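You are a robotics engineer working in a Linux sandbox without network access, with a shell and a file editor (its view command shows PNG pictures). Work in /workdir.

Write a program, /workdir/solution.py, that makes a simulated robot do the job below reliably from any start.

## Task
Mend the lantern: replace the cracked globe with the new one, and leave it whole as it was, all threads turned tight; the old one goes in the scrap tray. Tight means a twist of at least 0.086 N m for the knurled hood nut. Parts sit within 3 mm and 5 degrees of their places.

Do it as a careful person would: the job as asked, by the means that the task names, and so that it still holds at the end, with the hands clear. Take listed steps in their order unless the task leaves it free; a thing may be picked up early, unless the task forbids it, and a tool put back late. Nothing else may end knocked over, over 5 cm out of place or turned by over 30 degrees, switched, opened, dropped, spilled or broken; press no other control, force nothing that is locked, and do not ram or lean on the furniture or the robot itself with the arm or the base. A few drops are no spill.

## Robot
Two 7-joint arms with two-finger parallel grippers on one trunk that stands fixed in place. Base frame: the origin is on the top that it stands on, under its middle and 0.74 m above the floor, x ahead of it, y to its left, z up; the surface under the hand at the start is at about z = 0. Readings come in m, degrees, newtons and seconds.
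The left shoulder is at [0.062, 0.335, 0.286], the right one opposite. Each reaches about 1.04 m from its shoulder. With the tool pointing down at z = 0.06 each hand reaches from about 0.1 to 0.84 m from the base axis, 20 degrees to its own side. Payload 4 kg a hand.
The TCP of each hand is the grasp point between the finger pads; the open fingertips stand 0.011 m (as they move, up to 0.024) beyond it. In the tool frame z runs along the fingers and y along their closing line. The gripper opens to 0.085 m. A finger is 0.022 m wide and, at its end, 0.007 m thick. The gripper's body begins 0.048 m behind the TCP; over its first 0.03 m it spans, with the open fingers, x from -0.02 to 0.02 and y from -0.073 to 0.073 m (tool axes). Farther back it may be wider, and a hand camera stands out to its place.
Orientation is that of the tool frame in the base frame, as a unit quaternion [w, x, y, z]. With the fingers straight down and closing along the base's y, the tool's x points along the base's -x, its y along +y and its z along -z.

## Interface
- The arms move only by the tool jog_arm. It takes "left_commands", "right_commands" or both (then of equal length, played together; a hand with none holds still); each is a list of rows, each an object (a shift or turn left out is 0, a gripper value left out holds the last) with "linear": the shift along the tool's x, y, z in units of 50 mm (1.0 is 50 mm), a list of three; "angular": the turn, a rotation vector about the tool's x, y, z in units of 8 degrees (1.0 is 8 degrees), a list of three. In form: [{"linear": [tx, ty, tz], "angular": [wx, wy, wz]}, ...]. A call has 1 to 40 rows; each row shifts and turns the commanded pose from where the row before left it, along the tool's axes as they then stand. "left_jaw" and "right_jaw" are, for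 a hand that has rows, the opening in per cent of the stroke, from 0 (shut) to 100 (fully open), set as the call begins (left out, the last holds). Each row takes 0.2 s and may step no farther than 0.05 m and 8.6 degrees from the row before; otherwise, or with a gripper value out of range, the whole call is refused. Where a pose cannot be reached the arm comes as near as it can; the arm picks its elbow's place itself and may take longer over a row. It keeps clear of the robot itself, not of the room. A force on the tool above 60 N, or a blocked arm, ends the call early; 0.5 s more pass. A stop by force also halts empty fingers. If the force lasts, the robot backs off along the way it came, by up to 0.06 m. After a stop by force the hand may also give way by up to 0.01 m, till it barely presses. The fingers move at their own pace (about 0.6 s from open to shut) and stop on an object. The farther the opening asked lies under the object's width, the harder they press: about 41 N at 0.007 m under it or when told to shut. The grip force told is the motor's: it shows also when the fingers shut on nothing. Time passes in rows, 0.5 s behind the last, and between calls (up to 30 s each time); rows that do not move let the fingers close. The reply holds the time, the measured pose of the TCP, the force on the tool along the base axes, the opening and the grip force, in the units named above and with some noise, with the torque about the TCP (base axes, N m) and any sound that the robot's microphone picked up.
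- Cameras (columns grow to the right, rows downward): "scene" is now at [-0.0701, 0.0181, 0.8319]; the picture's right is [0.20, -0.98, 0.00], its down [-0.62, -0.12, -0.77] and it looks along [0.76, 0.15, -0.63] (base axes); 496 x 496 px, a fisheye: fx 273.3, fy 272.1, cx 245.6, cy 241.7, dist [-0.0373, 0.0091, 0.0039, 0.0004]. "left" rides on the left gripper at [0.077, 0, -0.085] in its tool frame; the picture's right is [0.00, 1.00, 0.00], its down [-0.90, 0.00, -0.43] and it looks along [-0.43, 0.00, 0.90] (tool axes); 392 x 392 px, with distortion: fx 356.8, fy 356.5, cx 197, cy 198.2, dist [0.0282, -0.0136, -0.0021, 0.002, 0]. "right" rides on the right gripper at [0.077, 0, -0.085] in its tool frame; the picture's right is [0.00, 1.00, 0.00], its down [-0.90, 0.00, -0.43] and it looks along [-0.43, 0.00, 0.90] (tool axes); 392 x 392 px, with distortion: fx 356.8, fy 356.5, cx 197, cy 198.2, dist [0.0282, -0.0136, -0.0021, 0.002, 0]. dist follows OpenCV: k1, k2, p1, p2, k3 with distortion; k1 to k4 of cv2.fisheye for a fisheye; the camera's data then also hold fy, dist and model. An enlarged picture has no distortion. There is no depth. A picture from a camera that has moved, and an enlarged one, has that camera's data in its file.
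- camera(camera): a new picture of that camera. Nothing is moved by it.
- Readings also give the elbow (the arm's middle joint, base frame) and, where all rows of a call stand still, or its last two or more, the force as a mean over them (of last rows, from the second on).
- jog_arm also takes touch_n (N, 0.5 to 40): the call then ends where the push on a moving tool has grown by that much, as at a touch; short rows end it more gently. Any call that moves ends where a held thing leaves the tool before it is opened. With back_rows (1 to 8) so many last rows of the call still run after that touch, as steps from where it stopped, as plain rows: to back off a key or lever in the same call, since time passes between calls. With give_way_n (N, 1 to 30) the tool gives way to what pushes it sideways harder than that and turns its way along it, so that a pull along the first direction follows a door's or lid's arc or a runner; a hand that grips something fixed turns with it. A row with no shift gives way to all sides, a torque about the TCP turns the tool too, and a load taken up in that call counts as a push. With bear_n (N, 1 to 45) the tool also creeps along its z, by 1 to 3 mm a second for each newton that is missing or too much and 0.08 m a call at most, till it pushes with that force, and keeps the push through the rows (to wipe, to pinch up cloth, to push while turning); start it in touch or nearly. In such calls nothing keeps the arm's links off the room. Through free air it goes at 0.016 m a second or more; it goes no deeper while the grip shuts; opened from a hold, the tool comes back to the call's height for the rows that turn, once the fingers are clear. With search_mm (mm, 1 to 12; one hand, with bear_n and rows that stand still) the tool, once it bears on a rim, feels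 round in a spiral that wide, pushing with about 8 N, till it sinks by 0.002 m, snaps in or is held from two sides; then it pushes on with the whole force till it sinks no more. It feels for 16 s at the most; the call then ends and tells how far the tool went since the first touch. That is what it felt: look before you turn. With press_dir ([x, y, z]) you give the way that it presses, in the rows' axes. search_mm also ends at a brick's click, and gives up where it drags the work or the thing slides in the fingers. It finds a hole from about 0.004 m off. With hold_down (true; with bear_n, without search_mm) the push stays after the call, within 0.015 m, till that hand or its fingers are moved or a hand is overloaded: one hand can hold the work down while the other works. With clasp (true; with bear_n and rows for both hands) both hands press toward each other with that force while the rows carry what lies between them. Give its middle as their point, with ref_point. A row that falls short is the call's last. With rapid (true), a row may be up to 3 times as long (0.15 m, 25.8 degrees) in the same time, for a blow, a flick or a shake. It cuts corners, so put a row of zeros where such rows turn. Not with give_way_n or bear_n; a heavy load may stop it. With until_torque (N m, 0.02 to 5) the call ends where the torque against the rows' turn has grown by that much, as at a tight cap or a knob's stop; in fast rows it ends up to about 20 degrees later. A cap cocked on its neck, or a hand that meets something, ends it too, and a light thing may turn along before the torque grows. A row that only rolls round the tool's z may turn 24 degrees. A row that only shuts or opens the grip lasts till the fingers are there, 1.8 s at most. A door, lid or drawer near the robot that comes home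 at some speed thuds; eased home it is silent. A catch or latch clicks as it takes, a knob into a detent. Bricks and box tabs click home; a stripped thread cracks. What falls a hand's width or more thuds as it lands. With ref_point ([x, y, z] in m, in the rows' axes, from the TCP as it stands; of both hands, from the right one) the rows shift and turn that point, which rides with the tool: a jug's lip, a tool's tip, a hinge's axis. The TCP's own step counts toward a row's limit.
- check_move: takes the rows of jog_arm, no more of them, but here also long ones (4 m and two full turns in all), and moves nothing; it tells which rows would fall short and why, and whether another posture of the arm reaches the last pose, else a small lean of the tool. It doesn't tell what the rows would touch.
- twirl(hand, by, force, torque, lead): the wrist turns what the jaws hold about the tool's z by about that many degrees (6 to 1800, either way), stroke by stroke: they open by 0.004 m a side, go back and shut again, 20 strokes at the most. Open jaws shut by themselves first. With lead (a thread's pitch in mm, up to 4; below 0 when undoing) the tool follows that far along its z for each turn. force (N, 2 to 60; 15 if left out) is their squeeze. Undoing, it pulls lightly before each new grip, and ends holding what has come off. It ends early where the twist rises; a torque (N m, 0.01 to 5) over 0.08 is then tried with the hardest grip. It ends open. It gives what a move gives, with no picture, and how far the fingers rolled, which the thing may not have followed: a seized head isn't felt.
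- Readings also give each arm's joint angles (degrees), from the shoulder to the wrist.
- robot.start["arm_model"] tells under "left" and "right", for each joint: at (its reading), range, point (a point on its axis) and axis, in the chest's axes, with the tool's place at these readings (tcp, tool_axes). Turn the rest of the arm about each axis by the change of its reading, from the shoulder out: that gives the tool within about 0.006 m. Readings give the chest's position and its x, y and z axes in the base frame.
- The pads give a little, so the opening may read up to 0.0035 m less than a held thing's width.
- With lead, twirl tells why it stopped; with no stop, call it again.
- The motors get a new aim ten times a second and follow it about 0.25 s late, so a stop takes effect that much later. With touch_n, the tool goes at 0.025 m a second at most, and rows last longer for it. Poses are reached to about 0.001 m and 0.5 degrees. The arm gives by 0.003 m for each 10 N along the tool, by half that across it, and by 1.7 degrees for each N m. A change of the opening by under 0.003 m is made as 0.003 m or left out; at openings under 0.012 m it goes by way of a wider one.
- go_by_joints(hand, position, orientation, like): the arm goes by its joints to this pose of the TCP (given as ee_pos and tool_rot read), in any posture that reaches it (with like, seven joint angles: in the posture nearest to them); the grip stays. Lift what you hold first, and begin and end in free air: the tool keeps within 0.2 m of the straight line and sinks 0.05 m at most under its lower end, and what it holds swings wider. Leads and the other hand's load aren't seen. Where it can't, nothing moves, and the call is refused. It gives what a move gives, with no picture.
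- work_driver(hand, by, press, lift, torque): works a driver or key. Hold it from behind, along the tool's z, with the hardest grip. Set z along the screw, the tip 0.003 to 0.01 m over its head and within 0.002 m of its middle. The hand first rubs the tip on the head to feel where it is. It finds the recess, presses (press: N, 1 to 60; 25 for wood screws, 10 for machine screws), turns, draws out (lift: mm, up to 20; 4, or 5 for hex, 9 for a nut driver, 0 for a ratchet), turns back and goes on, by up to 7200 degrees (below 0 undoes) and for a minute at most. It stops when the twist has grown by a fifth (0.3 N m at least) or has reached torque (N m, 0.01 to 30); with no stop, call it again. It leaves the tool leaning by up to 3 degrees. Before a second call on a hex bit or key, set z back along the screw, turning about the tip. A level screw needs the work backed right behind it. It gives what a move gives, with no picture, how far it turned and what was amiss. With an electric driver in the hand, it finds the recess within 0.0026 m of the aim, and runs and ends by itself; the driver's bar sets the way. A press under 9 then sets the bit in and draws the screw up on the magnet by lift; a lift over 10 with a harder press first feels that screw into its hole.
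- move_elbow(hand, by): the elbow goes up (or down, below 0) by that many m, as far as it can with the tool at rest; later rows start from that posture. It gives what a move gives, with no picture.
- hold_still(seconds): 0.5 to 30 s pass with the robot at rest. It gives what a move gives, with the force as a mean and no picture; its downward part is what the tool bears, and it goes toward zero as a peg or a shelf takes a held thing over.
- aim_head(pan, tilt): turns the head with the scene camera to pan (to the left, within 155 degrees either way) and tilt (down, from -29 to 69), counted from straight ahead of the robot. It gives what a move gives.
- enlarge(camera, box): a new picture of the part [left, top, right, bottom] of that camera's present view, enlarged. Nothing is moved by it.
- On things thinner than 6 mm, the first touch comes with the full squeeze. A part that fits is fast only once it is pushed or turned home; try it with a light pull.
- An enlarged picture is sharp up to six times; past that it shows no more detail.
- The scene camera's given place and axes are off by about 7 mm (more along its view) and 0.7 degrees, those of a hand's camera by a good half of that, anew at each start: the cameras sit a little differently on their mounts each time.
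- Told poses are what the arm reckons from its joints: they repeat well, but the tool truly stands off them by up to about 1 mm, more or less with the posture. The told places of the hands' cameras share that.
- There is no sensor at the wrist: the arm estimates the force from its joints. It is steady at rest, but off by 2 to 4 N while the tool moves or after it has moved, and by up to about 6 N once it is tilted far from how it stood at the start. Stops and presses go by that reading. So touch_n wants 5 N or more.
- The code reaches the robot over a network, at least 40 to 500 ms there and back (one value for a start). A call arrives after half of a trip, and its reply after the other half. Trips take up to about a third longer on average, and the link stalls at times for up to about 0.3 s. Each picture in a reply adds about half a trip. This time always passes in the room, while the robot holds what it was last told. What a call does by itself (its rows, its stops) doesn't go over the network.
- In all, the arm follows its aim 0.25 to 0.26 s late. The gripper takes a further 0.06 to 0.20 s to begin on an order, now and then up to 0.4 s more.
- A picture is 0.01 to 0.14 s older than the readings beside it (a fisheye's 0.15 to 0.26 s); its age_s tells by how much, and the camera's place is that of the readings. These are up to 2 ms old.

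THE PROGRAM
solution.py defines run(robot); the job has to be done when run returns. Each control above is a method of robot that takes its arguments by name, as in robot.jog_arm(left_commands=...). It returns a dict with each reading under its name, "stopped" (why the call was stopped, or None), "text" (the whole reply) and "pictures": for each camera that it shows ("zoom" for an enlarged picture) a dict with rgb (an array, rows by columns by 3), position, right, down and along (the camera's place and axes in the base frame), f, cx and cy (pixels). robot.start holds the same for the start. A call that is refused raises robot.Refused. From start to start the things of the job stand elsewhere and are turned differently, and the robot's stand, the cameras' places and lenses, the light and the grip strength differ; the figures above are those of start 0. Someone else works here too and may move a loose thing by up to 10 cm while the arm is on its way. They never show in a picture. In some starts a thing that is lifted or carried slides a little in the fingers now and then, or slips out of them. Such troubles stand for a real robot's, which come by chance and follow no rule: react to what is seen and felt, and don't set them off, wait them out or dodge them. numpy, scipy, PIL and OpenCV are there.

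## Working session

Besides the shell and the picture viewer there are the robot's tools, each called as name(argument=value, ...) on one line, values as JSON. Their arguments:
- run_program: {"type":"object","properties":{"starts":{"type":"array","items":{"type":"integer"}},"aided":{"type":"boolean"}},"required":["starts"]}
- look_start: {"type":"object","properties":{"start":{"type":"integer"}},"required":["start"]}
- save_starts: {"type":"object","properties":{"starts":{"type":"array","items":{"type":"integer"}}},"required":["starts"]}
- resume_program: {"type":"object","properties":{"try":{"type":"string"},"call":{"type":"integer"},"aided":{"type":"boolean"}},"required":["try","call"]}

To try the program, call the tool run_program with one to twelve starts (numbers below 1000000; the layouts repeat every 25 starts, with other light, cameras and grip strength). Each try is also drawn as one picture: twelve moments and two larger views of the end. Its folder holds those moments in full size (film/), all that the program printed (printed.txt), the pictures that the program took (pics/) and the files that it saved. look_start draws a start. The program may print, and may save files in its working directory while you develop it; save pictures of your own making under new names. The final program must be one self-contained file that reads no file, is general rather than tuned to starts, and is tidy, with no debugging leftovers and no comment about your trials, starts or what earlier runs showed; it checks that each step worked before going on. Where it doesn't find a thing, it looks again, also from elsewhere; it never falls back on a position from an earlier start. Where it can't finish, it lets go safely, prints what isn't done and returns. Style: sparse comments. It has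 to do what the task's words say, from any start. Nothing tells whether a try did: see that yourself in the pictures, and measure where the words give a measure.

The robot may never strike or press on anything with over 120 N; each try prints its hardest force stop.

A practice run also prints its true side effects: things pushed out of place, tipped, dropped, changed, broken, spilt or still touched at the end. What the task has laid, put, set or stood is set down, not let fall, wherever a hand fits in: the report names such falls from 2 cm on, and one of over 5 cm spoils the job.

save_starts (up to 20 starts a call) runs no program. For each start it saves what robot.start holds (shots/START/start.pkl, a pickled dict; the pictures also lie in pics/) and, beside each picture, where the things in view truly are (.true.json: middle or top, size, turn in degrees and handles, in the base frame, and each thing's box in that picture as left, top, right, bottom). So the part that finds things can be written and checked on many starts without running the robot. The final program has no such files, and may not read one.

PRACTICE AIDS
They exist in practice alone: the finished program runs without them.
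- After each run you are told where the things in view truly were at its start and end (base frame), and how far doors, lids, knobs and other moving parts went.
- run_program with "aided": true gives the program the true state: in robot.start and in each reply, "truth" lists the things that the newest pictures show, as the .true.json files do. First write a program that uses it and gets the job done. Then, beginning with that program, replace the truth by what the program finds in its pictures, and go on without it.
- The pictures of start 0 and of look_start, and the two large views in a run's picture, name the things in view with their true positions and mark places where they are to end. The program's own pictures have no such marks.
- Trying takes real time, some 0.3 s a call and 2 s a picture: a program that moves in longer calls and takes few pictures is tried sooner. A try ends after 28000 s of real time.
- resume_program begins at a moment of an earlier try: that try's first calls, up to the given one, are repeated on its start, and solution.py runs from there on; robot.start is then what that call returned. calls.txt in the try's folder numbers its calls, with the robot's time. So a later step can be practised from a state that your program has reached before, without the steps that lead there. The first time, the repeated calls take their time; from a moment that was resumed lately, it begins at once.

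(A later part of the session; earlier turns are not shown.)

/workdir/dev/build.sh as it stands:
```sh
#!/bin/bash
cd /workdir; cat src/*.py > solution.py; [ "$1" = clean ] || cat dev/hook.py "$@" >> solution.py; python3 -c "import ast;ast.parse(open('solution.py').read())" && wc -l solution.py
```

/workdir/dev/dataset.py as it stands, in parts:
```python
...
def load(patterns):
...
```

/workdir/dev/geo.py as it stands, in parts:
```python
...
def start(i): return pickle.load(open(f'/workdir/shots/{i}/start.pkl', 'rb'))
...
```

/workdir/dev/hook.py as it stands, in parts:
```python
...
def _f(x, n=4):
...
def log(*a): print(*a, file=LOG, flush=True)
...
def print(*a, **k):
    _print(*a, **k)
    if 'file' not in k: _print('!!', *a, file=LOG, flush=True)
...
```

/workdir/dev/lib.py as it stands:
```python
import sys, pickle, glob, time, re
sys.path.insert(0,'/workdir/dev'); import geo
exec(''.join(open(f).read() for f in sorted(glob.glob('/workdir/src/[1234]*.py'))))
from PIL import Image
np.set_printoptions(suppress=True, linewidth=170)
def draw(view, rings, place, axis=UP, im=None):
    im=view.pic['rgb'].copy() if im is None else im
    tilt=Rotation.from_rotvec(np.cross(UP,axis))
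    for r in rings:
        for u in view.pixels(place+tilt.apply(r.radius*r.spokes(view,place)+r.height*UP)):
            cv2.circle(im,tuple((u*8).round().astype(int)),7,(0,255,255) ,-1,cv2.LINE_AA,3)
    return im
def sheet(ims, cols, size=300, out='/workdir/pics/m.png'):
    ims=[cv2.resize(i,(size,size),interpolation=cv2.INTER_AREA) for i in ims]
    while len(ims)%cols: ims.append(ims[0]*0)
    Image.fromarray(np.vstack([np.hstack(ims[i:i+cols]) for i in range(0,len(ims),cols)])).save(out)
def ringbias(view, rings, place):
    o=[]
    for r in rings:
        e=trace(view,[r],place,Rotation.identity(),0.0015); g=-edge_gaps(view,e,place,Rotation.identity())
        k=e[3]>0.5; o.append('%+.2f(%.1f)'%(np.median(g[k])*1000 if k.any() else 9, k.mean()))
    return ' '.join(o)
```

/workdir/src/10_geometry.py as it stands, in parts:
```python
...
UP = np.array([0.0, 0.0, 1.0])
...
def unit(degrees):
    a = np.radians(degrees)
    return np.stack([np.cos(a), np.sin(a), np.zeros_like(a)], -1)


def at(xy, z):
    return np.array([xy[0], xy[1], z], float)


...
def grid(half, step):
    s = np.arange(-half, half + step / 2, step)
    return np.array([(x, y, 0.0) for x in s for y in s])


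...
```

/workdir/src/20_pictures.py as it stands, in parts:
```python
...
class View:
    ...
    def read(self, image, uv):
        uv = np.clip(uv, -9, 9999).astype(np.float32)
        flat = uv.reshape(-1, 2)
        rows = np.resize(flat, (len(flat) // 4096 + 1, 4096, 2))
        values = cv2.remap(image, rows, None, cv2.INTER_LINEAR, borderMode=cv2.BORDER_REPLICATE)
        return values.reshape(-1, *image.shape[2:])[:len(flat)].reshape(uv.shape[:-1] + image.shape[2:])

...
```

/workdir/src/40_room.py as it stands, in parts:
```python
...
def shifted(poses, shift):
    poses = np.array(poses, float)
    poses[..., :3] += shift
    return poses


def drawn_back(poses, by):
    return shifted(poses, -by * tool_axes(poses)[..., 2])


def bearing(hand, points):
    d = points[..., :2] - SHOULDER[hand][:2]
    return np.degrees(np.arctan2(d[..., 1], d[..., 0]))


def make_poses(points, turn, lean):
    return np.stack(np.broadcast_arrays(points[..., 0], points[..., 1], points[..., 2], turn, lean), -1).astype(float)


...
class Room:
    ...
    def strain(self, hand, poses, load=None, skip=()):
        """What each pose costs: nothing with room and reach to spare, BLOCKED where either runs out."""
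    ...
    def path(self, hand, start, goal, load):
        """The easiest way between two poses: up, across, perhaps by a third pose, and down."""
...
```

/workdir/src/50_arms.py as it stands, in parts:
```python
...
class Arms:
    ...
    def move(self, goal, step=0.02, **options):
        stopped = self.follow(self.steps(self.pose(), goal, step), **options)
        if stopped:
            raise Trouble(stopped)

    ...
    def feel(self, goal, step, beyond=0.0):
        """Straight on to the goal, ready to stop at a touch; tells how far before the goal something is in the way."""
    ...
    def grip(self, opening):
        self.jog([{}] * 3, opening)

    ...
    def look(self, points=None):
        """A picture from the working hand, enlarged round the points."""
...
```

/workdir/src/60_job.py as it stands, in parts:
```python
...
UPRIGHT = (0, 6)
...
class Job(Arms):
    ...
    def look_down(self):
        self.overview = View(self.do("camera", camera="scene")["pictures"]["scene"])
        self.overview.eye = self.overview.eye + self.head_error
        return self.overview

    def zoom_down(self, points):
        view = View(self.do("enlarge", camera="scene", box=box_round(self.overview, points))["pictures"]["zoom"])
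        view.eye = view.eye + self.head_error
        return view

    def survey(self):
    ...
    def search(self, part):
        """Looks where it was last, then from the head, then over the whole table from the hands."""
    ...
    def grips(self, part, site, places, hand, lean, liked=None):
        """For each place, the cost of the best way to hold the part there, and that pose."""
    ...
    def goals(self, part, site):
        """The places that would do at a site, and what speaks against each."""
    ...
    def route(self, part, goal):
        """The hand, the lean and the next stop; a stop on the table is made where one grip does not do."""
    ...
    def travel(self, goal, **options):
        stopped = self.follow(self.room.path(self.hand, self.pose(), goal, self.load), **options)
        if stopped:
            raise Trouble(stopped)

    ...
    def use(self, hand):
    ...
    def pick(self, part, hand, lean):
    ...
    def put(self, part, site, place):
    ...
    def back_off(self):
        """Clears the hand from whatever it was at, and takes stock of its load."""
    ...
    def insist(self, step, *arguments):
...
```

```bash
cd /workdir && cat dev/ctx.sh dev/lg.sh; dev/ctx.sh 026_start400 22 40 2 | cut -c1-250
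```

```text
#!/bin/bash
# ctx.sh run before after : log round the first trouble
f=/workdir/runs/$1/log.txt; l=$(grep -n '!!' $f | sed -n "${4:-1}p" | cut -d: -f1)
sed -n "$((l-$2)),$((l+$3))p" $f | grep -v '>> use\|= stroke' | sed -e 's/ j \[[^]]*\] el/ el/' -e 's/, / /g' -e 's/the commanded pose is.*//' -e 's/the force on the tool changed by as much as was asked/TOUCH/' -e 's/jog_a /j/' -e 's/\[0\./[./g' -e 's/ 0\./ ./g' -e 's/ -0\./ -./g' | cut -c1-190
#!/bin/bash
# compact log view: lg.sh run [sed range]
grep -v '^  pic\|^   fit\|= stroke\|>> use\|= regrip' /workdir/runs/$1/log.txt | sed -e 's/ j \[[^]]*\] el/ el/' -e 's/the commanded pose is.*//' -e 's/the force on the tool changed by as much as was asked/TOUCH/' -e 's/stopped in row/row/' -e 's/(\(left\|right\) hand)//' -e 's/(hand, [a-z]*), //' -e 's/, (force, 20), (lead, [-0-9.]*)//' -e 's/fingers rolled/rolled/' -e 's/jog_a /j/' -e 's/\[0\./[./g' -e 's/, 0\./ ./g' -e 's/, -0\./ -./g' -e 's/, / /g' | cut -c1-${3:-200} | sed -n "${2:-1,\$}p"
  = route (new globe lantern) -> (left 0 lantern [.4038 .0375 .076])
>> pick (new globe left 0)
402.2 j5 ((left_jaw 100.0)) [.4166 .2846 .1292] [-98.4 .2] F [-1.0 1.0 .0] Tz .05 g .0848 .1 el .02 
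  pic 48 left
   fit GLASS [.4174 .2849 .0] share 1.00
  = see (GLASS [.4173 .2848 .0] .035) -> [.4174 .2849 .0]
403.3 j1  [.4177 .2848 .1307] [-98.4 -.3] F [-0.8 1.0 -.6] Tz .01 g .0848 .0 el .02 
406.9 j15 ((touch_n 6)) [.4177 .2851 .0594] [-98.4 .2] F [-0.6 .2 .7] Tz .16 g .0848 .0 el .03 
  = feel ([.4174 .2849 .06 -98.5115 .0] .005) -> -.0006
  pic 49 left
   fit GLASS [.4172 .2853 .0] share .94
  = see (GLASS [.4174 .2849 .0] .005) -> [.4172 .2853 .0]
408.1 j1  [.4177 .285 .0603] [-98.4 .1] F [-1.4 .8 -.2] Tz .13 g .0848 .0 el .03 
408.9 j1  [.4165 .2862 .0599] [-98.3 -.2] F [-0.3 .8 1.2] Tz .19 g .0848 .1 el .03 
409.7 j1  [.4175 .2843 .0603] [-99.1 .1] F [-1.0 1.5 -1.1] Tz .18 g .0848 .1 el .03 
411.3 j3 ((left_jaw 52.94)) [.4173 .2843 .0604] [-98.9 .1] F [.2 .4 1.3] Tz .06 g .0501 25.6 el .03 
413.2 j6  [.4175 .2848 .1308] [-98.9 .1] F [1.0 .8 -1.9] Tz .11 g .0501 25.4 el .03 
>> put (new globe lantern [.4038 .0375 .076])
414.7 j14  [.4296 .2221 .2037] [-98.8 -.0] F [-0.7 .7 -1.1] Tz .08 g .0448 .1 el .02 ['heard: thud' 'stopped in row 4 (left hand): the held thing left the tool; 
>> back_off ()
416.1 j3 ((left_jaw 70.59)) [.4296 .2219 .2037] [-98.8 -.0] F [-0.6 1.2 -1.1] Tz .09 g .0599 .0 el .02 
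!! trying again: stopped in row 4 (left hand): the held thing left the tool; 
>> bring (new globe lantern)
>> search (new globe)
417.4 j3  [.4294 .2223 .271] [-107.1 .0] F [-0.8 -.4 -1.0] Tz -.02 g .0599 .1 el .02 
  pic 50 left
   TRUE N[.38 .335 .025] y32.0 t90
  pic 51 left
   fit GLASS [.5619 .2783 .0023] share .50
  = confirm (new globe View [.5571 .2696 .0] xyz) -> True
  = route (new globe lantern) -> (left 0 lantern [.4038 .0375 .076])
>> pick (new globe left 0)
420.6 j7 ((left_jaw 100.0)) [.5619 .2784 .1281] [-107.0 .2] F [-0.7 1.2 1.4] Tz .1 g .0848 .0 el .03 
  pic 52 left
   fit GLASS [.5805 .2613 .0] share .51
  = see (GLASS [.5619 .2783 .0] .035) -> [.5805 .2613 .0]
421.9 j2  [.5804 .2618 .1306] [-107.0 -.5] F [-0.1 1.4 .5] Tz -.05 g .0848 .0 el .03 
425.5 j15 ((touch_n 6)) [.5799 .2606 .0596] [-107.4 .0] F [.2 -.4 1.8] Tz .16 g .0848 .0 el .03 
  = feel ([.5805 .2613 .06 -107.0855 .0] .005) -> -.0004
  pic 53 left
   fit GLASS [.5802 .263 .0] share .39
  = see (GLASS [.5805 .2613 .0] .005) -> None
>> back_off ()
427.0 j3 ((left_jaw 100.0)) [.5799 .2605 .0601] [-107.4 -.0] F [.2 -.1 1.7] Tz .16 g .0848 .0 el .03 
428.8 j6  [.5801 .2609 .1302] [-107.4 -.0] F [-0.7 1.7 -1.0] Tz .09 g .0848 .0 el .03 
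!! trying again: the new globe is not between the fingers
>> bring (new globe lantern)
  = route (new globe lantern) -> (left 0 lantern [.4038 .0375 .076])
>> pick (new globe left 0)
429.9 j1 ((left_jaw 100.0)) [.5801 .2608 .1295] [-107.4 -.0] F [-0.9 1.9 -1.1] Tz .11 g .0848 .1 el .03 
  pic 54 left
   fit GLASS [.5847 .2569 .0] share .41
  = see (GLASS [.5805 .2613 .0] .035) -> None
>> back_off ()
431.5 j3 ((left_jaw 100.0)) [.5801 .2608 .1296] [-107.4 -.0] F [-0.9 1.9 -1.1] Tz .1 g .0848 .1 el .03 
432.3 j1  [.5805 .2611 .1401] [-107.4 -.0] F [.4 -.7 .5] Tz -.05 g .0848 .0 el .03 
!! trying again: the new globe is not where it was
>> bring (new globe lantern)
>> search (new globe)
```

View /workdir/runs/026_start400/film.png

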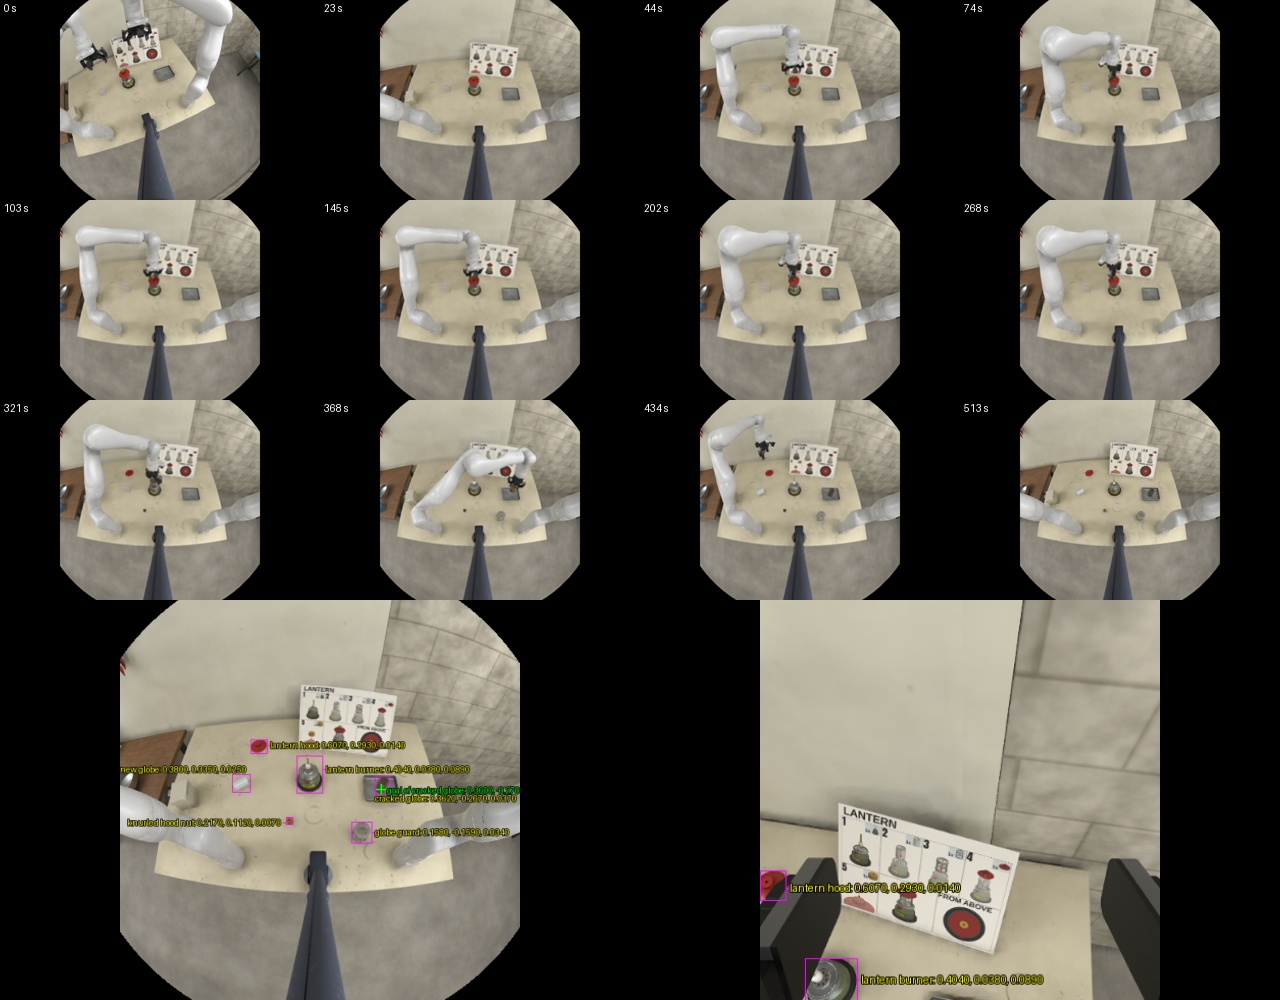

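```bash
cd /workdir && cat > dev/slips.py <<'E'
import glob,re
for f in sorted(glob.glob('/workdir/runs/0[12]*/log.txt')):
    L=open(f).read().split('\n'); part=None
    for i,l in enumerate(L):
        m=re.match(r'>> (put|pick) \(([a-z ]+),',l)
        if m: part=m.group(2); what=l[3:50]
        if ('left the tool' in l or 'slipped' in l) and l.startswith('!!'):
            prev=[x for x in L[max(0,i-8):i] if re.match(r'\d+\.\d jog',x)]
            pos=[re.search(r'(\[[^]]*\]) (\[[^]]*\]) F',x).group(1) for x in prev[-3:-1]]
            key={'nut':'K','hood':'H','guard':'G','cracked globe':'O','new globe':'N'}[part]
            tr=next((re.search(key+r'\[[^;]*',x).group(0) for x in L[i:i+40] if 'TRUE' in x and key+'[' in x),'')
            print(f.split('/')[-2],what,pos,re.search(r'row \d+',l).group(0) if 'row' in l else '','->',tr)
E
python3 dev/slips.py; cat dev/show2.py
```

```text
019_start21 put (nut, lantern, [0.3933, -0.0907, 0.168]) []  -> 
019_start21 put (nut, lantern, [0.3933, -0.0907, 0.168]) [] row 1 -> 
021_start208 pick (cracked globe, left, 6) ['[0.6824, 0.0546, 0.1905]', '[0.6823, 0.0545, 0.1901]'] row 5 -> O[0.683, 0.056, 0.109] y-169.0 t0
021_start208 pick (hood, left, 6) ['[0.492, 0.1063, 0.0801]', '[0.4921, 0.1062, 0.0801]'] row 5 -> H[0.493, 0.115, 0.014] y-175.0 t0
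021_start211 put (nut, table, [0.3182, 0.1443, 0.0]) ['[0.3186, 0.1447, 0.1279]', '[0.3187, 0.1445, 0.1276]'] row 11 -> K[0.315, 0.136, 0.007] y-68.0 t0
023_start201 put (nut, table, [0.1638, -0.1385, 0.0]) ['[0.2393, 0.01, 0.2207]', '[0.1635, -0.1392, 0.1957]'] row 23 -> K[0.169, -0.134, 0.007] y-60.0 t0
023_start201 pick (hood, left, 0) ['[0.3127, 0.1912, 0.0839]', '[0.3127, 0.1912, 0.0839]'] row 4 -> H[0.308, 0.187, 0.014] y49.0 t0
023_start222 pick (nut, right, 0) ['[0.6645, -0.2962, 0.0981]', '[0.6646, -0.2961, 0.098]'] row 6 -> K[0.669, -0.306, 0.007] y-110.0 t0
023_start303 pick (cracked globe, left, 0) ['[0.469, 0.0113, 0.2352]', '[0.469, 0.0113, 0.235]'] row 9 -> O[0.47, 0.013, 0.109] y-172.0 t0
026_start400 pick (new globe, left, 0) ['[0.4133, 0.2834, 0.1073]', '[0.413, 0.2836, 0.1072]'] row 5 -> N[0.417, 0.285, 0.033] y41.0 t0
026_start400 put (new globe, lantern, [0.4038, 0.0375, 0.076 ['[0.4175, 0.2848, 0.1308]', '[0.4296, 0.2221, 0.2037]'] row 4 -> N[0.38, 0.335, 0.025] y32.0 t90
026_start409 pick (hood, right, 0) ['[0.1661, 0.1643, 0.0896]', '[0.1661, 0.1644, 0.09]'] row 5 -> H[0.162, 0.167, 0.014] y-115.0 t0
026_start417 pick (guard, right, 0) ['[0.2424, 0.0594, 0.1902]', '[0.2426, 0.0595, 0.1902]'] row 5 -> G[0.241, 0.061, 0.11] y-120.0 t0
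026_start420 pick (nut, left, 0) ['[0.5985, 0.2577, 0.092]', '[0.5986, 0.2577, 0.0919]'] row 6 -> K[0.6, 0.256, 0.007] y-117.0 t0
import sys; sys.path.insert(0,'/workdir/dev')
from lib import *
ims=[]; cache={}
for a in sys.argv[1:]:
    run,i=a.split(':'); i=int(i)
    if run not in cache: cache[run]=pickle.load(open(glob.glob(f'/workdir/runs/*{run}/shots.pkl')[-1],'rb'))
    s=cache[run][i]; v=View(s['pic'], s['mount'] if s['mount'] is not None and s['cam']!='scene' else np.zeros(6)); im=s['pic']['rgb'].copy()
    for name,place,share,_ in s.get('fits',[])[-1:]:
        if name in globals(): im=draw(v,globals()[name],place,im=im)
        cv2.putText(im,'%s %.2f'%(name,share),(5,45),0,0.6,(255,255,0),2)
    cv2.putText(im,a,(5,20),0,0.6,(255,255,0),2); ims.append(im)
sheet(ims,min(4,len(ims)),392)
```

```bash
cd /workdir && python3 dev/show2.py 026_start400:50 026_start400:51 026_start400:55 026_start400:56; grep -n "pic 5[0-9]\|pic 6[0-9]" -A2 runs/026_start400/log.txt | cut -c1-150 | sed -n 1,70p; ls runs/026_start400; tail -n +1 runs/026_start400/calls.txt | sed -n 185,200p | cut -c1-200
```

```text
335:  pic 50 left
336-   TRUE N[0.38, 0.335, 0.025] y32.0 t90
337:  pic 51 left
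338-   fit GLASS [0.5619, 0.2783, 0.0023] share 0.50
339-  = confirm (new globe, View, [0.5571, 0.2696, 0.0], xyz) -> True
--
344:  pic 52 left
345-   fit GLASS [0.5805, 0.2613, 0.0] share 0.51
346-  = see (GLASS, [0.5619, 0.2783, 0.0], 0.035) -> [0.5805, 0.2613, 0.0]
--
350:  pic 53 left
351-   fit GLASS [0.5802, 0.263, 0.0] share 0.39
352-  = see (GLASS, [0.5805, 0.2613, 0.0], 0.005) -> None
--
362:  pic 54 left
363-   fit GLASS [0.5847, 0.2569, 0.0] share 0.41
364-  = see (GLASS, [0.5805, 0.2613, 0.0], 0.035) -> None
--
373:  pic 55 left
374:  pic 56 left
375-   fit GLASS [0.7824, 0.4129, -0.0008] share 0.38
376-  = confirm (new globe, View, [0.778, 0.4188, 0.0], xyz) -> False
377:  pic 57 left
378-   fit GLASS [0.4582, 0.4651, 0.0066] share 0.53
379-  = confirm (new globe, View, [0.4555, 0.4663, 0.0], xyz) -> True
--
384:  pic 58 left
385-   fit GLASS [0.4574, 0.4298, 0.0] share 0.25
386-  = see (GLASS, [0.4582, 0.4651, 0.0], 0.035) -> None
--
395:  pic 59 left
396:  pic 60 left
397-   fit GLASS [0.3465, 0.5636, 0.0013] share 0.44
398-  = confirm (new globe, View, [0.3407, 0.5701, 0.0], xyz) -> False
399:  pic 61 left
400-   fit GLASS [0.2606, 0.6033, -0.0067] share 0.43
401-  = confirm (new globe, View, [0.2582, 0.6001, 0.0], xyz) -> False
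--
405:  pic 62 scene
406:  pic 63 scene
407:  pic 64 scene
408:  pic 65 scene
409:  pic 66 scene
410:  pic 67 scene
411:  pic 68 scene
412-   fit GLASS [0.365, -0.2639, 0.0] share 0.45
413-  = confirm (new globe, View, [0.3612, -0.2713, 0.0]) -> False
414:  pic 69 scene
415-   fit GLASS [0.3647, -0.2638, 0.0] share 0.47
416-  = confirm (new globe, View, [0.3692, -0.2713, 0.0]) -> False
calls.txt
film
film.png
log.txt
pics
printed.txt
shots.pkl
solution.py
185 439.7 s jog_arm
186 440.5 s jog_arm
187 442.4 s jog_arm
188 442.6 s camera
189 443.2 s enlarge
190 443.5 s enlarge
191 448.0 s jog_arm
192 450.8 s go_by_joints
193 450.9 s enlarge
194 451.5 s enlarge
195 452.1 s enlarge
196 452.7 s enlarge
197 453.4 s enlarge
198 454.1 s enlarge
199 454.8 s enlarge
200 455.1 s enlarge
```

View /workdir/pics/m.png

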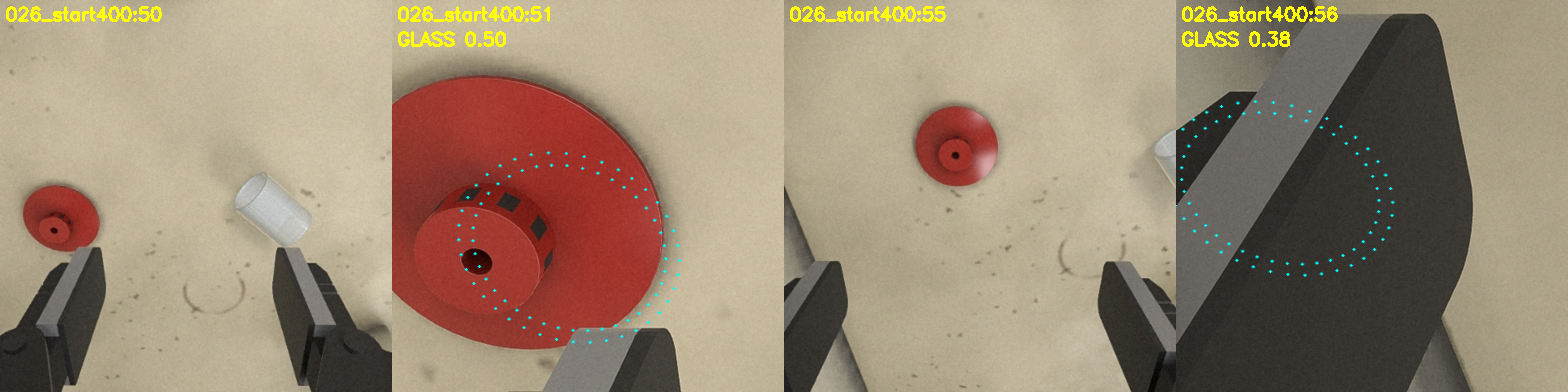

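```bash
cd /workdir && grep -n "" runs/026_start400/calls.txt | sed -n 158,172p; cat dev/lib.py; cat dev/x_jam.py; python3 - <<'E'
import pickle
s=pickle.load(open('/workdir/shots/0/start.pkl','rb'))
for j in s['arm_model']['left']['joints'] if 'joints' in s['arm_model']['left'] else s['arm_model']['left'].items(): print(j)
E
```

```text
158:158 408.1 s jog_arm
159:159 408.9 s jog_arm
160:160 409.7 s jog_arm
161:161 411.3 s jog_arm
162:162 413.2 s jog_arm
163:163 414.7 s jog_arm
164:164 416.1 s jog_arm
165:165 417.4 s jog_arm
166:166 417.5 s camera
167:167 418.2 s enlarge
168:168 420.6 s jog_arm
169:169 420.7 s enlarge
170:170 421.9 s jog_arm
171:171 425.5 s jog_arm
172:172 425.7 s enlarge
import sys, pickle, glob, time, re
sys.path.insert(0,'/workdir/dev'); import geo
exec(''.join(open(f).read() for f in sorted(glob.glob('/workdir/src/[1234]*.py'))))
from PIL import Image
np.set_printoptions(suppress=True, linewidth=170)
def draw(view, rings, place, axis=UP, im=None):
    im=view.pic['rgb'].copy() if im is None else im
    tilt=Rotation.from_rotvec(np.cross(UP,axis))
    for r in rings:
        for u in view.pixels(place+tilt.apply(r.radius*r.spokes(view,place)+r.height*UP)):
            cv2.circle(im,tuple((u*8).round().astype(int)),7,(0,255,255) ,-1,cv2.LINE_AA,3)
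    return im
def sheet(ims, cols, size=300, out='/workdir/pics/m.png'):
    ims=[cv2.resize(i,(size,size),interpolation=cv2.INTER_AREA) for i in ims]
    while len(ims)%cols: ims.append(ims[0]*0)
    Image.fromarray(np.vstack([np.hstack(ims[i:i+cols]) for i in range(0,len(ims),cols)])).save(out)
def ringbias(view, rings, place):
    o=[]
    for r in rings:
        e=trace(view,[r],place,Rotation.identity(),0.0015); g=-edge_gaps(view,e,place,Rotation.identity())
        k=e[3]>0.5; o.append('%+.2f(%.1f)'%(np.median(g[k])*1000 if k.any() else 9, k.mean()))
    return ' '.join(o)
class Wrap:
    def __init__(s, robot):
        s.r=robot; pics={h: robot.camera(camera=h)['pictures'][h] for h in SIDE}
        s.start={**robot.hold_still(seconds=0.5),'pictures':pics}
    def __getattr__(s,n): return getattr(s.r,n)
def _run(robot):
    j=Job(Wrap(robot)); j.hand=j.fitter='right'; j.mounts['right']=np.array([0.5632,-0.9448,-4.0026,-0.1997,-0.0236,0.0018]); j.burner.place=np.array([0.6811,-0.1229,0]); nut=j.nut
    low=j.pose()[3]; high=low+250
    def peek(tag):
        t={x['name']:x for x in j.do('camera',camera=j.hand)['truth'] if 'yaw' in x and 'centre' in x}
        b,k=t.get('lantern burner'),t['knurled hood nut']
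        log('   ##',tag,'burner',b and b['yaw'],b and b['centre'],'nut',k['yaw'],k['centre'],k['tilt'],k.get('foot_top_z'),'rel',b and wrap(k['yaw']-b['yaw']))
    def twirl(by,**o):
        r=j.do("twirl",hand=j.hand,by=by,**{'force':20,'lead':np.sign(by)*PITCH,**o}); log(r['text'][:700] if 0 else [l for l in r['text'].split('\n') if not l.startswith(('left','right','chest','head'))]); peek('twirl %s %s'%(by,o)); return j.holds(nut)
    def back(turn=low):
        j.roll_to(turn); f=j.see(NUT,at(j.pose(),0.173),0.005,'xyz'); j.settle(make_poses(at(f,f[2]+0.028),turn,0))
    peek('start')
    EXPERIMENT(j,nut,low,high,peek,twirl,back)
('at', [27.02, 0.47, -2.82, 90.04, 0.0, 89.56, 150.31])
('range', [[-175.0, 175.0], [-126.0, 126.0], [-175.0, 175.0], [2.0, 145.0], [-175.0, 175.0], [-117.0, 117.0], [-175.0, 175.0]])
('point', [[0.06, 0.33, -0.1283], [0.0624, 0.3348, 0.0], [0.0669, 0.3397, 0.2104], [0.0653, 0.3334, 0.4208], [0.2429, 0.2241, 0.4189], [0.3347, 0.1713, 0.418], [0.3344, 0.1712, 0.2505]])
('axis', [[0.0, 0.0, -1.0], [0.4543, 0.8908, 0.0], [0.0074, -0.0038, 1.0], [0.4976, 0.8674, -0.0004], [0.8674, -0.4976, -0.009], [0.4976, 0.8674, -0.0003], [-0.0013, 0.0004, -1.0]])
('slides', [False, False, False, False, False, False, False])
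('tcp', [0.3342, 0.1712, 0.1085])
('tool_axes', [[-1.0, 0.0026, 0.0013], [0.0026, 1.0, 0.0004], [-0.0013, 0.0004, -1.0]])
```

```bash
cd /workdir && python3 - <<'E'
import sys; sys.path.insert(0,'dev')
from lib import *
ims=[]
for run in ('026_start400','026_start419'):
    S=pickle.load(open(f'runs/{run}/shots.pkl','rb'))
    for name,n in (('GUARD',4),('SOOTY',2),('GLASS',2)):
        c=[s for s in S if any(f[0]==name and f[2]>0.6 for f in s.get('fits',[])) and s['cam']!='scene']
        for s in (c[::max(1,len(c)//n)][:n]): ims.append(s['pic']['rgb'])
sheet(ims,8,250)
E
```

```text
(no output)
```

View /workdir/pics/m.png

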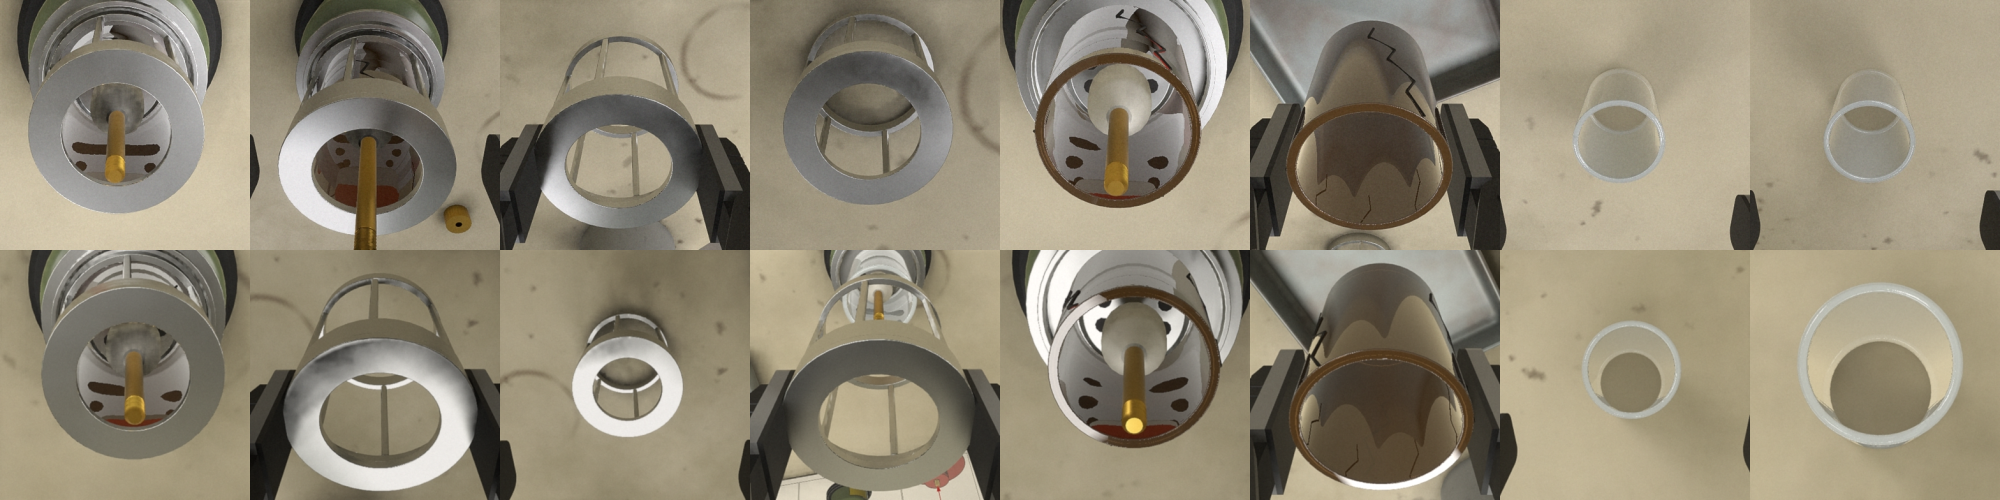

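```bash
cd /workdir && cat > dev/x_lay.py <<'E'
RNG = np.random.default_rng(int(_time.time()))
def lay(self, part):
    """dev: lays a part on its side at a random turn"""
    hand = self.fitter
    spots, against = self.goals(part, 'table')
    cost = against + sum(self.grips(part, 'table', spots, hand, l)[0] for l in (0, 58))
    spot = spots[cost.argmin()]
    h, lean, _, _ = self.route(part, 'tray')
    if part.site != 'table' or self.grips(part, 'table', part.place[None], hand, 58)[0][0] > 3:
        self.pick(part, hand, lean if lean in UPRIGHT else 0); self.put(part, 'table', spot)
    self.pick(part, hand, 58)
    self.move(shifted(self.pose(), 0.06 * UP))
    spots, against = self.goals(part, 'table')
    for _ in range(300):
        spot = spots[(against + RNG.uniform(0, 0.5, len(spots))).argmin()]
        pose = make_poses(spot + (part.radius) * UP, bearing(hand, spot) + RNG.uniform(-135, 135), -32)
        if self.room.strain(hand, np.array([pose, shifted(pose, 0.1 * UP), drawn_back(pose, 0.07)])).max() < 1.5: break
    self.travel(shifted(pose, 0.1 * UP)); self.move(shifted(pose, 0.02 * UP))
    self.feel(pose, 0.004, 0.009); self.load = None
    self.grip(0.085); self.move(drawn_back(self.pose(), 0.08)); self.move(shifted(self.pose(), 0.03 * UP))
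    part.site, part.place = 'table', at(pose[:3] - 0.015 * unit(pose[3]), 0)
    log('## LAID', part.name, _f(part.place), 'top toward', pose[3])
    return pose[3]
def disassemble(self):
    self.survey()
    self.insist(self.calibrate_camera)
    self.insist(self.recover, self.new)
    for part in (self.nut, self.hood, self.guard):
        self.insist(self.bring, part, "table")
E
cat > dev/x_lay1.py <<'E'
def mend(self):
    disassemble(self)
    laid = {}
    for part in (self.old, self.guard, self.new):
        try: laid[part] = lay(self, part)
        except Trouble as t: log('## lay failed', t); self.back_off()
    for part, top in laid.items():
        for k in range(5):
            for _ in range(200):
                spot = part.place + at(RNG.uniform(-0.09, 0.09, 2), 0) * (k > 1)
                pose = drawn_back(make_poses(at(spot, 0.03), bearing(self.hand, spot) + RNG.uniform(-90, 90), 0), 0.24 if k else 0.12)
                if self.room.strain(self.hand, pose) < 1: break
            self.travel(pose); self.look(); SHOTS[-1]['laid'] = {p.name: (p.place, t) for p, t in laid.items()}
            self.look(part.place + grid(0.05, 0.05) + 0.03 * UP); SHOTS[-1]['laid'] = SHOTS[-2]['laid']; SHOTS[-1]['aim'] = part.name
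    self.use(None); self.look_down()
    for part in laid:
        for half in (0.2, 0.06):
            self.zoom_down(part.place + grid(half, half) + 0.03 * UP); SHOTS[-1]['laid'] = {p.name: (p.place, t) for p, t in laid.items()}; SHOTS[-1]['head_error'] = self.head_error
Job.mend = mend
E
dev/build.sh dev/x_lay.py dev/x_lay1.py
```

```text
1410 solution.py
```

run_program(starts=[425,427,444,446], aided=true)

```text
start 425: the program ran to its end; ended at 538 s after 184 calls; force stops 0; side effects: none; picture: runs/027_start425/film.png
truly, at the start (base frame, m): lantern burner middle [0.404, 0.038, 0.089], turned -91.0 degrees; new globe middle [0.413, 0.283, 0.033], turned 56.0 degrees; globe guard middle [0.404, 0.038, 0.11], turned -91.0 degrees; lantern hood middle [0.404, 0.038, 0.155], turned -91.0 degrees; knurled hood nut middle [0.404, 0.038, 0.175], turned -91.0 degrees; cracked globe middle [0.404, 0.038, 0.109], turned -91.0 degrees; scrap tray top [0.36, -0.27, 0.004], turned -90.0 degrees; scrap tray middle [0.36, -0.27, 0.013], turned -90.0 degrees; lantern leaflet middle [0.657, -0.129, 0.133], turned -98.0 degrees
truly, at the end (base frame, m): lantern burner middle [0.404, 0.039, 0.089], turned -91.0 degrees; new globe middle [0.413, 0.283, 0.033], turned 56.0 degrees; globe guard middle [0.217, -0.05, 0.034], turned -83.0 degrees; lantern hood middle [0.607, 0.28, 0.014], turned -92.0 degrees; knurled hood nut middle [0.217, 0.102, 0.007], turned -133.0 degrees; cracked globe middle [0.264, 0.394, 0.025], turned -68.0 degrees; scrap tray top [0.36, -0.27, 0.004], turned -90.0 degrees
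truly, parts that move: starch caddy lid turns from 0 (shut) to 105 (open) degrees: -0 at the start, -0 to -0 on the way, -0 at the end
giving up: go_by_joints was refused: it found no way there; nothing moved
not done: the nut is not in its place at the lantern
not done: the hood is not in its place at the lantern
not done: the guard is not in its place at the lantern
not done: the cracked globe is not in its place at the tray
not done: the new globe is not in its place at the lantern
not done: the nut has not been turned tight

start 427: the program ran to its end; ended at 502 s after 203 calls; force stops 0; side effects: none; picture: runs/027_start427/film.png
truly, at the start (base frame, m): lantern burner middle [0.417, 0.054, 0.089], turned 44.0 degrees; new globe middle [0.254, -0.088, 0.033], turned -116.0 degrees; globe guard middle [0.417, 0.054, 0.11], turned 44.0 degrees; lantern hood middle [0.417, 0.054, 0.155], turned 44.0 degrees; knurled hood nut middle [0.417, 0.054, 0.175], turned 44.0 degrees; cracked globe middle [0.417, 0.054, 0.109], turned 44.0 degrees; scrap tray top [0.72, 0.01, 0.004], turned 0.0 degrees
truly, at the end (base frame, m): lantern burner middle [0.417, 0.054, 0.089], turned 43.0 degrees; new globe middle [0.237, -0.065, 0.025], turned -129.0 degrees; globe guard middle [0.18, 0.24, 0.031], turned 81.0 degrees; lantern hood middle [0.436, -0.156, 0.014], turned 43.0 degrees; knurled hood nut middle [0.226, 0.113, 0.007], turned 126.0 degrees; cracked globe middle [0.434, -0.304, 0.033], turned 19.0 degrees; scrap tray top [0.72, 0.01, 0.004], turned 0.0 degrees
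truly, parts that move: starch caddy lid turns from 0 (shut) to 105 (open) degrees: -0 at the start, -0 to -0 on the way, -0 at the end
giving up: no clear way
not done: the nut is not in its place at the lantern
not done: the hood is not in its place at the lantern
not done: the guard is not in its place at the lantern
not done: the cracked globe is not in its place at the tray
not done: the new globe is not in its place at the lantern
not done: the nut has not been turned tight

start 444: the program ran to its end; ended at 484 s after 211 calls; force stops 0; side effects: none; picture: runs/027_start444/film.png
truly, at the start (base frame, m): lantern burner middle [0.479, 0.133, 0.089], turned -147.0 degrees; new globe middle [0.804, -0.046, 0.033], turned 15.0 degrees; globe guard middle [0.479, 0.133, 0.11], turned -147.0 degrees; lantern hood middle [0.479, 0.133, 0.155], turned -147.0 degrees; knurled hood nut middle [0.479, 0.133, 0.175], turned -147.0 degrees; cracked globe middle [0.479, 0.133, 0.109], turned -147.0 degrees; scrap tray top [0.23, -0.01, 0.004], turned -180.0 degrees; lantern leaflet middle [0.373, -0.269, 0.133], turned -174.0 degrees; scrap tray middle [0.23, -0.01, 0.013], turned -180.0 degrees
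truly, at the end (base frame, m): lantern burner middle [0.479, 0.133, 0.089], turned -147.0 degrees; new globe middle [0.451, 0.295, 0.025], turned 70.0 degrees; globe guard middle [0.215, 0.097, 0.034], turned 92.0 degrees; lantern hood middle [0.643, 0.286, 0.014], turned -147.0 degrees; knurled hood nut middle [0.343, 0.286, 0.007], turned -80.0 degrees; cracked globe middle [0.569, -0.003, 0.025], turned 123.0 degrees; scrap tray top [0.23, -0.01, 0.004], turned -180.0 degrees
truly, parts that move: starch caddy lid turns from 0 (shut) to 105 (open) degrees: -0 at the start, -0 to -0 on the way, -0 at the end

start 446: the program ran to its end; ended at 461 s after 180 calls; force stops 0; side effects: none; picture: runs/027_start446/film.png
truly, at the start (base frame, m): lantern burner middle [0.393, -0.091, 0.089], turned 22.0 degrees; new globe middle [0.067, 0.133, 0.033], turned -51.0 degrees; globe guard middle [0.393, -0.091, 0.11], turned 22.0 degrees; lantern hood middle [0.393, -0.091, 0.155], turned 22.0 degrees; knurled hood nut middle [0.393, -0.091, 0.175], turned 22.0 degrees; cracked globe middle [0.393, -0.091, 0.109], turned 22.0 degrees; scrap tray top [0.72, 0.01, 0.004], turned 0.0 degrees; lantern leaflet middle [0.422, 0.307, 0.133], turned -5.0 degrees
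truly, at the end (base frame, m): lantern burner middle [0.393, -0.091, 0.089], turned 22.0 degrees; new globe middle [0.067, 0.133, 0.033], turned -51.0 degrees; globe guard middle [0.526, -0.049, 0.034], turned 23.0 degrees; lantern hood middle [0.226, 0.048, 0.014], turned 22.0 degrees; knurled hood nut middle [0.195, -0.161, 0.007], turned -69.0 degrees; cracked globe middle [0.362, 0.072, 0.025], turned 115.0 degrees; scrap tray top [0.72, 0.01, 0.004], turned 0.0 degrees; lantern leaflet middle [0.422, 0.307, 0.133], turned -5.0 degrees
truly, parts that move: starch caddy lid turns from 0 (shut) to 105 (open) degrees: -0 at the start, -0 to -0 on the way, -0 at the end
giving up: stopped in row 10 (left hand): the arm was blocked (upper arm on something outside); the commanded pose is now the measured one
could not clear the hand away: stopped in row 3 (left hand): the arm was blocked (upper arm on something outside); the commanded pose is now the measured one
not done: the nut is not in its place at the lantern
not done: the hood is not in its place at the lantern
not done: the guard is not in its place at the lantern
not done: the cracked globe is not in its place at the tray
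not done: the new globe is not in its place at the lantern
not done: the nut has not been turned tight
```

```bash
cd /workdir && for r in 425 446; do echo == $r; f=runs/027_start$r/log.txt; l=$(grep -n '>> pick (cracked' $f | head -1 | cut -d: -f1); tail -n +$l $f | grep -v '^  pic\|^   fit\|= stroke\|= see\|TRUE\|touch_n\|= feel' | sed -e 's/, / /g' -e 's/the commanded pose is.*//' -e 's/ F \[[^]]*\] Tz [-0-9.]*//' -e 's/jog_a /j/' -e 's/\[0\./[./g' -e 's/ 0\./ ./g' -e 's/ -0\./ -./g' | grep -v ' j1 ' | cut -c1-200 | tail -42; done
```

```text
== 425
452.5 j3 ((left_jaw 100.0)) [.2777 .4009 .0244] [21.9 -31.7] g .0853 .0 j [-53 59 -51 116 -141 -63 134] el .22 
454.4 j5  [.3174 .4167 .0928] [21.9 -31.6] g .0853 .1 j [-55 54 -57 107 -148 -76 139] el .21 
455.8 j2  [.3167 .4161 .1222] [22.1 -31.6] g .0853 .1 j [-56 51 -59 106 -151 -79 140] el .21 
## LAID cracked globe [.2636 .3952 .0] top toward 21.562783358627513
  = route (guard tray) -> (left 0 tray [.3625 -.2693 .004])
>> pick (guard left 0)
>> use (left)
462.2 j24 ((left_jaw 100.0)) [.216 -.0472 .1377] [-68.4 -.4] g .0853 .1 j [24 48 -72 106 -130 -66 133] el .24 
471.6 j3 ((left_jaw 61.18)) [.2165 -.0482 .0683] [-68.0 .3] g .0596 31.3 j [28 53 -64 111 -121 -57 127] el .23 
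473.8 j6  [.2164 -.0475 .1389] [-67.8 -.2] g .0596 31.4 j [25 47 -71 107 -130 -65 133] el .23 
>> put (guard table [.6375 .4607 .0])
478.8 j27  [.4995 .2712 .2132] [-68.0 .1] g .0596 31.4 j [-28 79 -119 94 -104 -118 175] el .42 ['left hand out of reach approached as far as the arm can: row 19 (row 19: joint 6 7 at its end (1 is at 
## lay failed the arm fell short
>> back_off ()
  = route (new globe tray) -> (left 0 tray [.3625 -.2693 .004])
>> pick (new globe left 0)
>> use (left)
## lay failed no clear way
>> back_off ()
483.3 j10  [.2643 .3947 .1504] [-0.6 .1] g .0596 31.3 j [-72 64 -116 138 -125 -86 110] el .43 
488.0 j8  [.2632 .3957 .2695] [50.4 -.2] g .0596 31.3 j [-90 45 -124 122 -144 -88 84] el .34 
491.5 j6  [.2585 .377 .2697] [81.2 .0] g .0596 31.1 j [-98 36 -123 123 -150 -80 62] el .26 
495.5 j8  [.3203 .3519 .2694] [28.4 .0] g .0596 31.8 j [-71 45 -115 116 -140 -88 97] el .32 
499.4 j7  [.2604 .476 .2703] [42.1 -.1] g .0596 31.2 j [-95 54 -124 118 -137 -97 101] el .40 
>> use (None)
504.3 j13  [.4106 .1706 .4186] [-25.1 -.2] g .0588 30.2 j [-22 38 -100 74 -140 -110 140] el .22 
!! giving up: go_by_joints was refused: it found no way there; nothing moved
>> bring (guard table)
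  = route (guard table) -> (left 0 table [.2175 -.0493 .0])
>> put (guard table [.2175 -.0493 .0])
509.0 j14  [.2169 -.0509 .1392] [-68.0 .1] g .0588 29.4 j [23 56 -82 106 -122 -74 126] el .29 
518.7 j3 ((left_jaw 94.71)) [.2182 -.0501 .0712] [-68.0 .3] g .0812 .0 j [25 61 -75 110 -114 -68 121] el .29 
520.7 j5  [.2184 -.0494 .1418] [-67.8 .3] g .0812 .1 j [23 55 -82 106 -122 -74 126] el .28 
>> use (None)
525.0 j13  [.4128 .1719 .4186] [-25.4 -.0] g .0812 .2 j [-23 38 -100 73 -140 -109 141] el .23 
537.9 go_by 0 ((hand left)) [.3597 .2823 .8407] [-10.2 60.0] g .0812 .2 j [10 -10 3 30 -2 100 1] el .00 
!! not done: the nut is not in its place at the lantern
!! not done: the hood is not in its place at the lantern
!! not done: the guard is not in its place at the lantern
!! not done: the cracked globe is not in its place at the tray
!! not done: the new globe is not in its place at the lantern
!! not done: the nut has not been turned tight
== 446
386.8 j3 ((left_jaw 52.94)) [.2849 -.2825 .047] [-70.0 57.8] g .049 18.2 j [78 56 12 117 5 -50 -12] el .05 
388.4 j5  [.2841 -.2822 .0981] [-70.0 58.1] g .049 18.0 j [78 48 12 118 7 -45 -13] el .04 
389.9 j4  [.2838 -.2826 .1575] [-70.0 58.2] g .049 18.6 j [78 40 12 118 8 -36 -13] el .03 
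396.7 j30  [.3764 .0793 .1258] [25.1 -31.7] g .049 17.7 j [47 46 43 95 -45 85 -13] el .13 
398.4 j5  [.3749 .0788 .045] [24.8 -31.8] g .049 18.4 j [45 54 39 97 -50 78 -7] el .14 
403.6 j3 ((left_jaw 100.0)) [.3755 .0785 .024] [24.7 -32.2] g .0853 .1 j [45 57 39 97 -52 77 -5] el .14 
405.4 j5  [.4143 .0967 .092] [24.8 -32.1] g .0853 .0 j [41 52 41 89 -46 86 -10] el .13 
406.4 j2  [.4139 .0957 .122] [24.8 -31.9] g .0853 .0 j [42 50 43 88 -45 89 -12] el .13 
## LAID cracked globe [.3617 .0724 .0] top toward 24.7792031804113
  = route (guard tray) -> (left 6 tray [.7203 .0137 .004])
>> pick (guard left 6)
>> use (left)
411.7 j20 ((left_jaw 100.0)) [.5195 .0515 .137] [-31.9 5.9] g .0853 .0 j [54 40 38 90 -30 54 25] el .10 
## lay failed the guard is not between the fingers
>> back_off ()
417.0 j3 ((left_jaw 100.0)) [.5251 .0473 .0676] [-32.0 5.9] g .0853 .0 j [51 46 33 92 -34 46 28] el .10 
418.9 j6  [.5194 .052 .1378] [-32.0 6.1] g .0853 .0 j [54 40 37 90 -30 54 25] el .10 
  = route (new globe tray) -> (right 14 tray [.7203 .0137 .004])
>> pick (new globe left 0)
>> use (left)
424.5 j22 ((left_jaw 100.0)) [.0639 .1309 .1295] [-31.7 -.1] g .0853 .0 j [110 4 23 144 -3 33 -53] el .01 
## lay failed the fingers met something over the new globe
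>> back_off ()
433.6 j3 ((left_jaw 100.0)) [.0673 .1309 .098] [-32.0 -.3] g .0853 .2 j [30 42 -86 145 60 51 -131] el .27 
435.0 j4  [.0674 .1309 .1407] [-32.0 -.2] g .0853 .0 j [22 40 -99 140 48 58 -122] el .28 
441.4 j28  [.3608 .0717 .1496] [-117.5 .2] g .0853 .1 j [-4 70 -101 108 68 94 11] el .39 
446.2 j18  [.3619 .0726 .2702] [5.4 .6] g .0853 .0 j [-9 40 -86 96 40 83 -87] el .23 
449.8 j12  [.3276 .1094 .2719] [-81.2 -.3] g .0853 .1 j [-11 55 -110 104 51 98 -20] el .35 
451.8 j4  [.3947 .0429 .267] [-96.2 -.0] g .0853 .1 j [-1 58 -100 87 57 101 4] el .31 
456.7 j18  [.4454 .058 .2717] [35.5 .1] g .0853 .0 j [-3 41 -72 82 39 84 -104] el .19 
>> use (None)
459.7 j11  [.419 .134 .3789] [-9.2 .0] g .0853 .1 j [-18 38 -92 77 39 102 -57] el .21 ['stopped in row 10 (left hand): the arm was blocked (upper arm on something outside); 
!! giving up: stopped in row 10 (left hand): the arm was blocked (upper arm on something outside); 
>> use (None)
460.9 j4  [.4148 .1339 .3855] [-13.0 .0] g .0853 .1 j [-18 38 -94 76 39 102 -54] el .22 ['stopped in row 3 (left hand): the arm was blocked (upper arm on something outside); 
!! could not clear the hand away: stopped in row 3 (left hand): the arm was blocked (upper arm on something outside); 
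!! not done: the nut is not in its place at the lantern
!! not done: the hood is not in its place at the lantern
!! not done: the guard is not in its place at the lantern
!! not done: the cracked globe is not in its place at the tray
!! not done: the new globe is not in its place at the lantern
!! not done: the nut has not been turned tight
```

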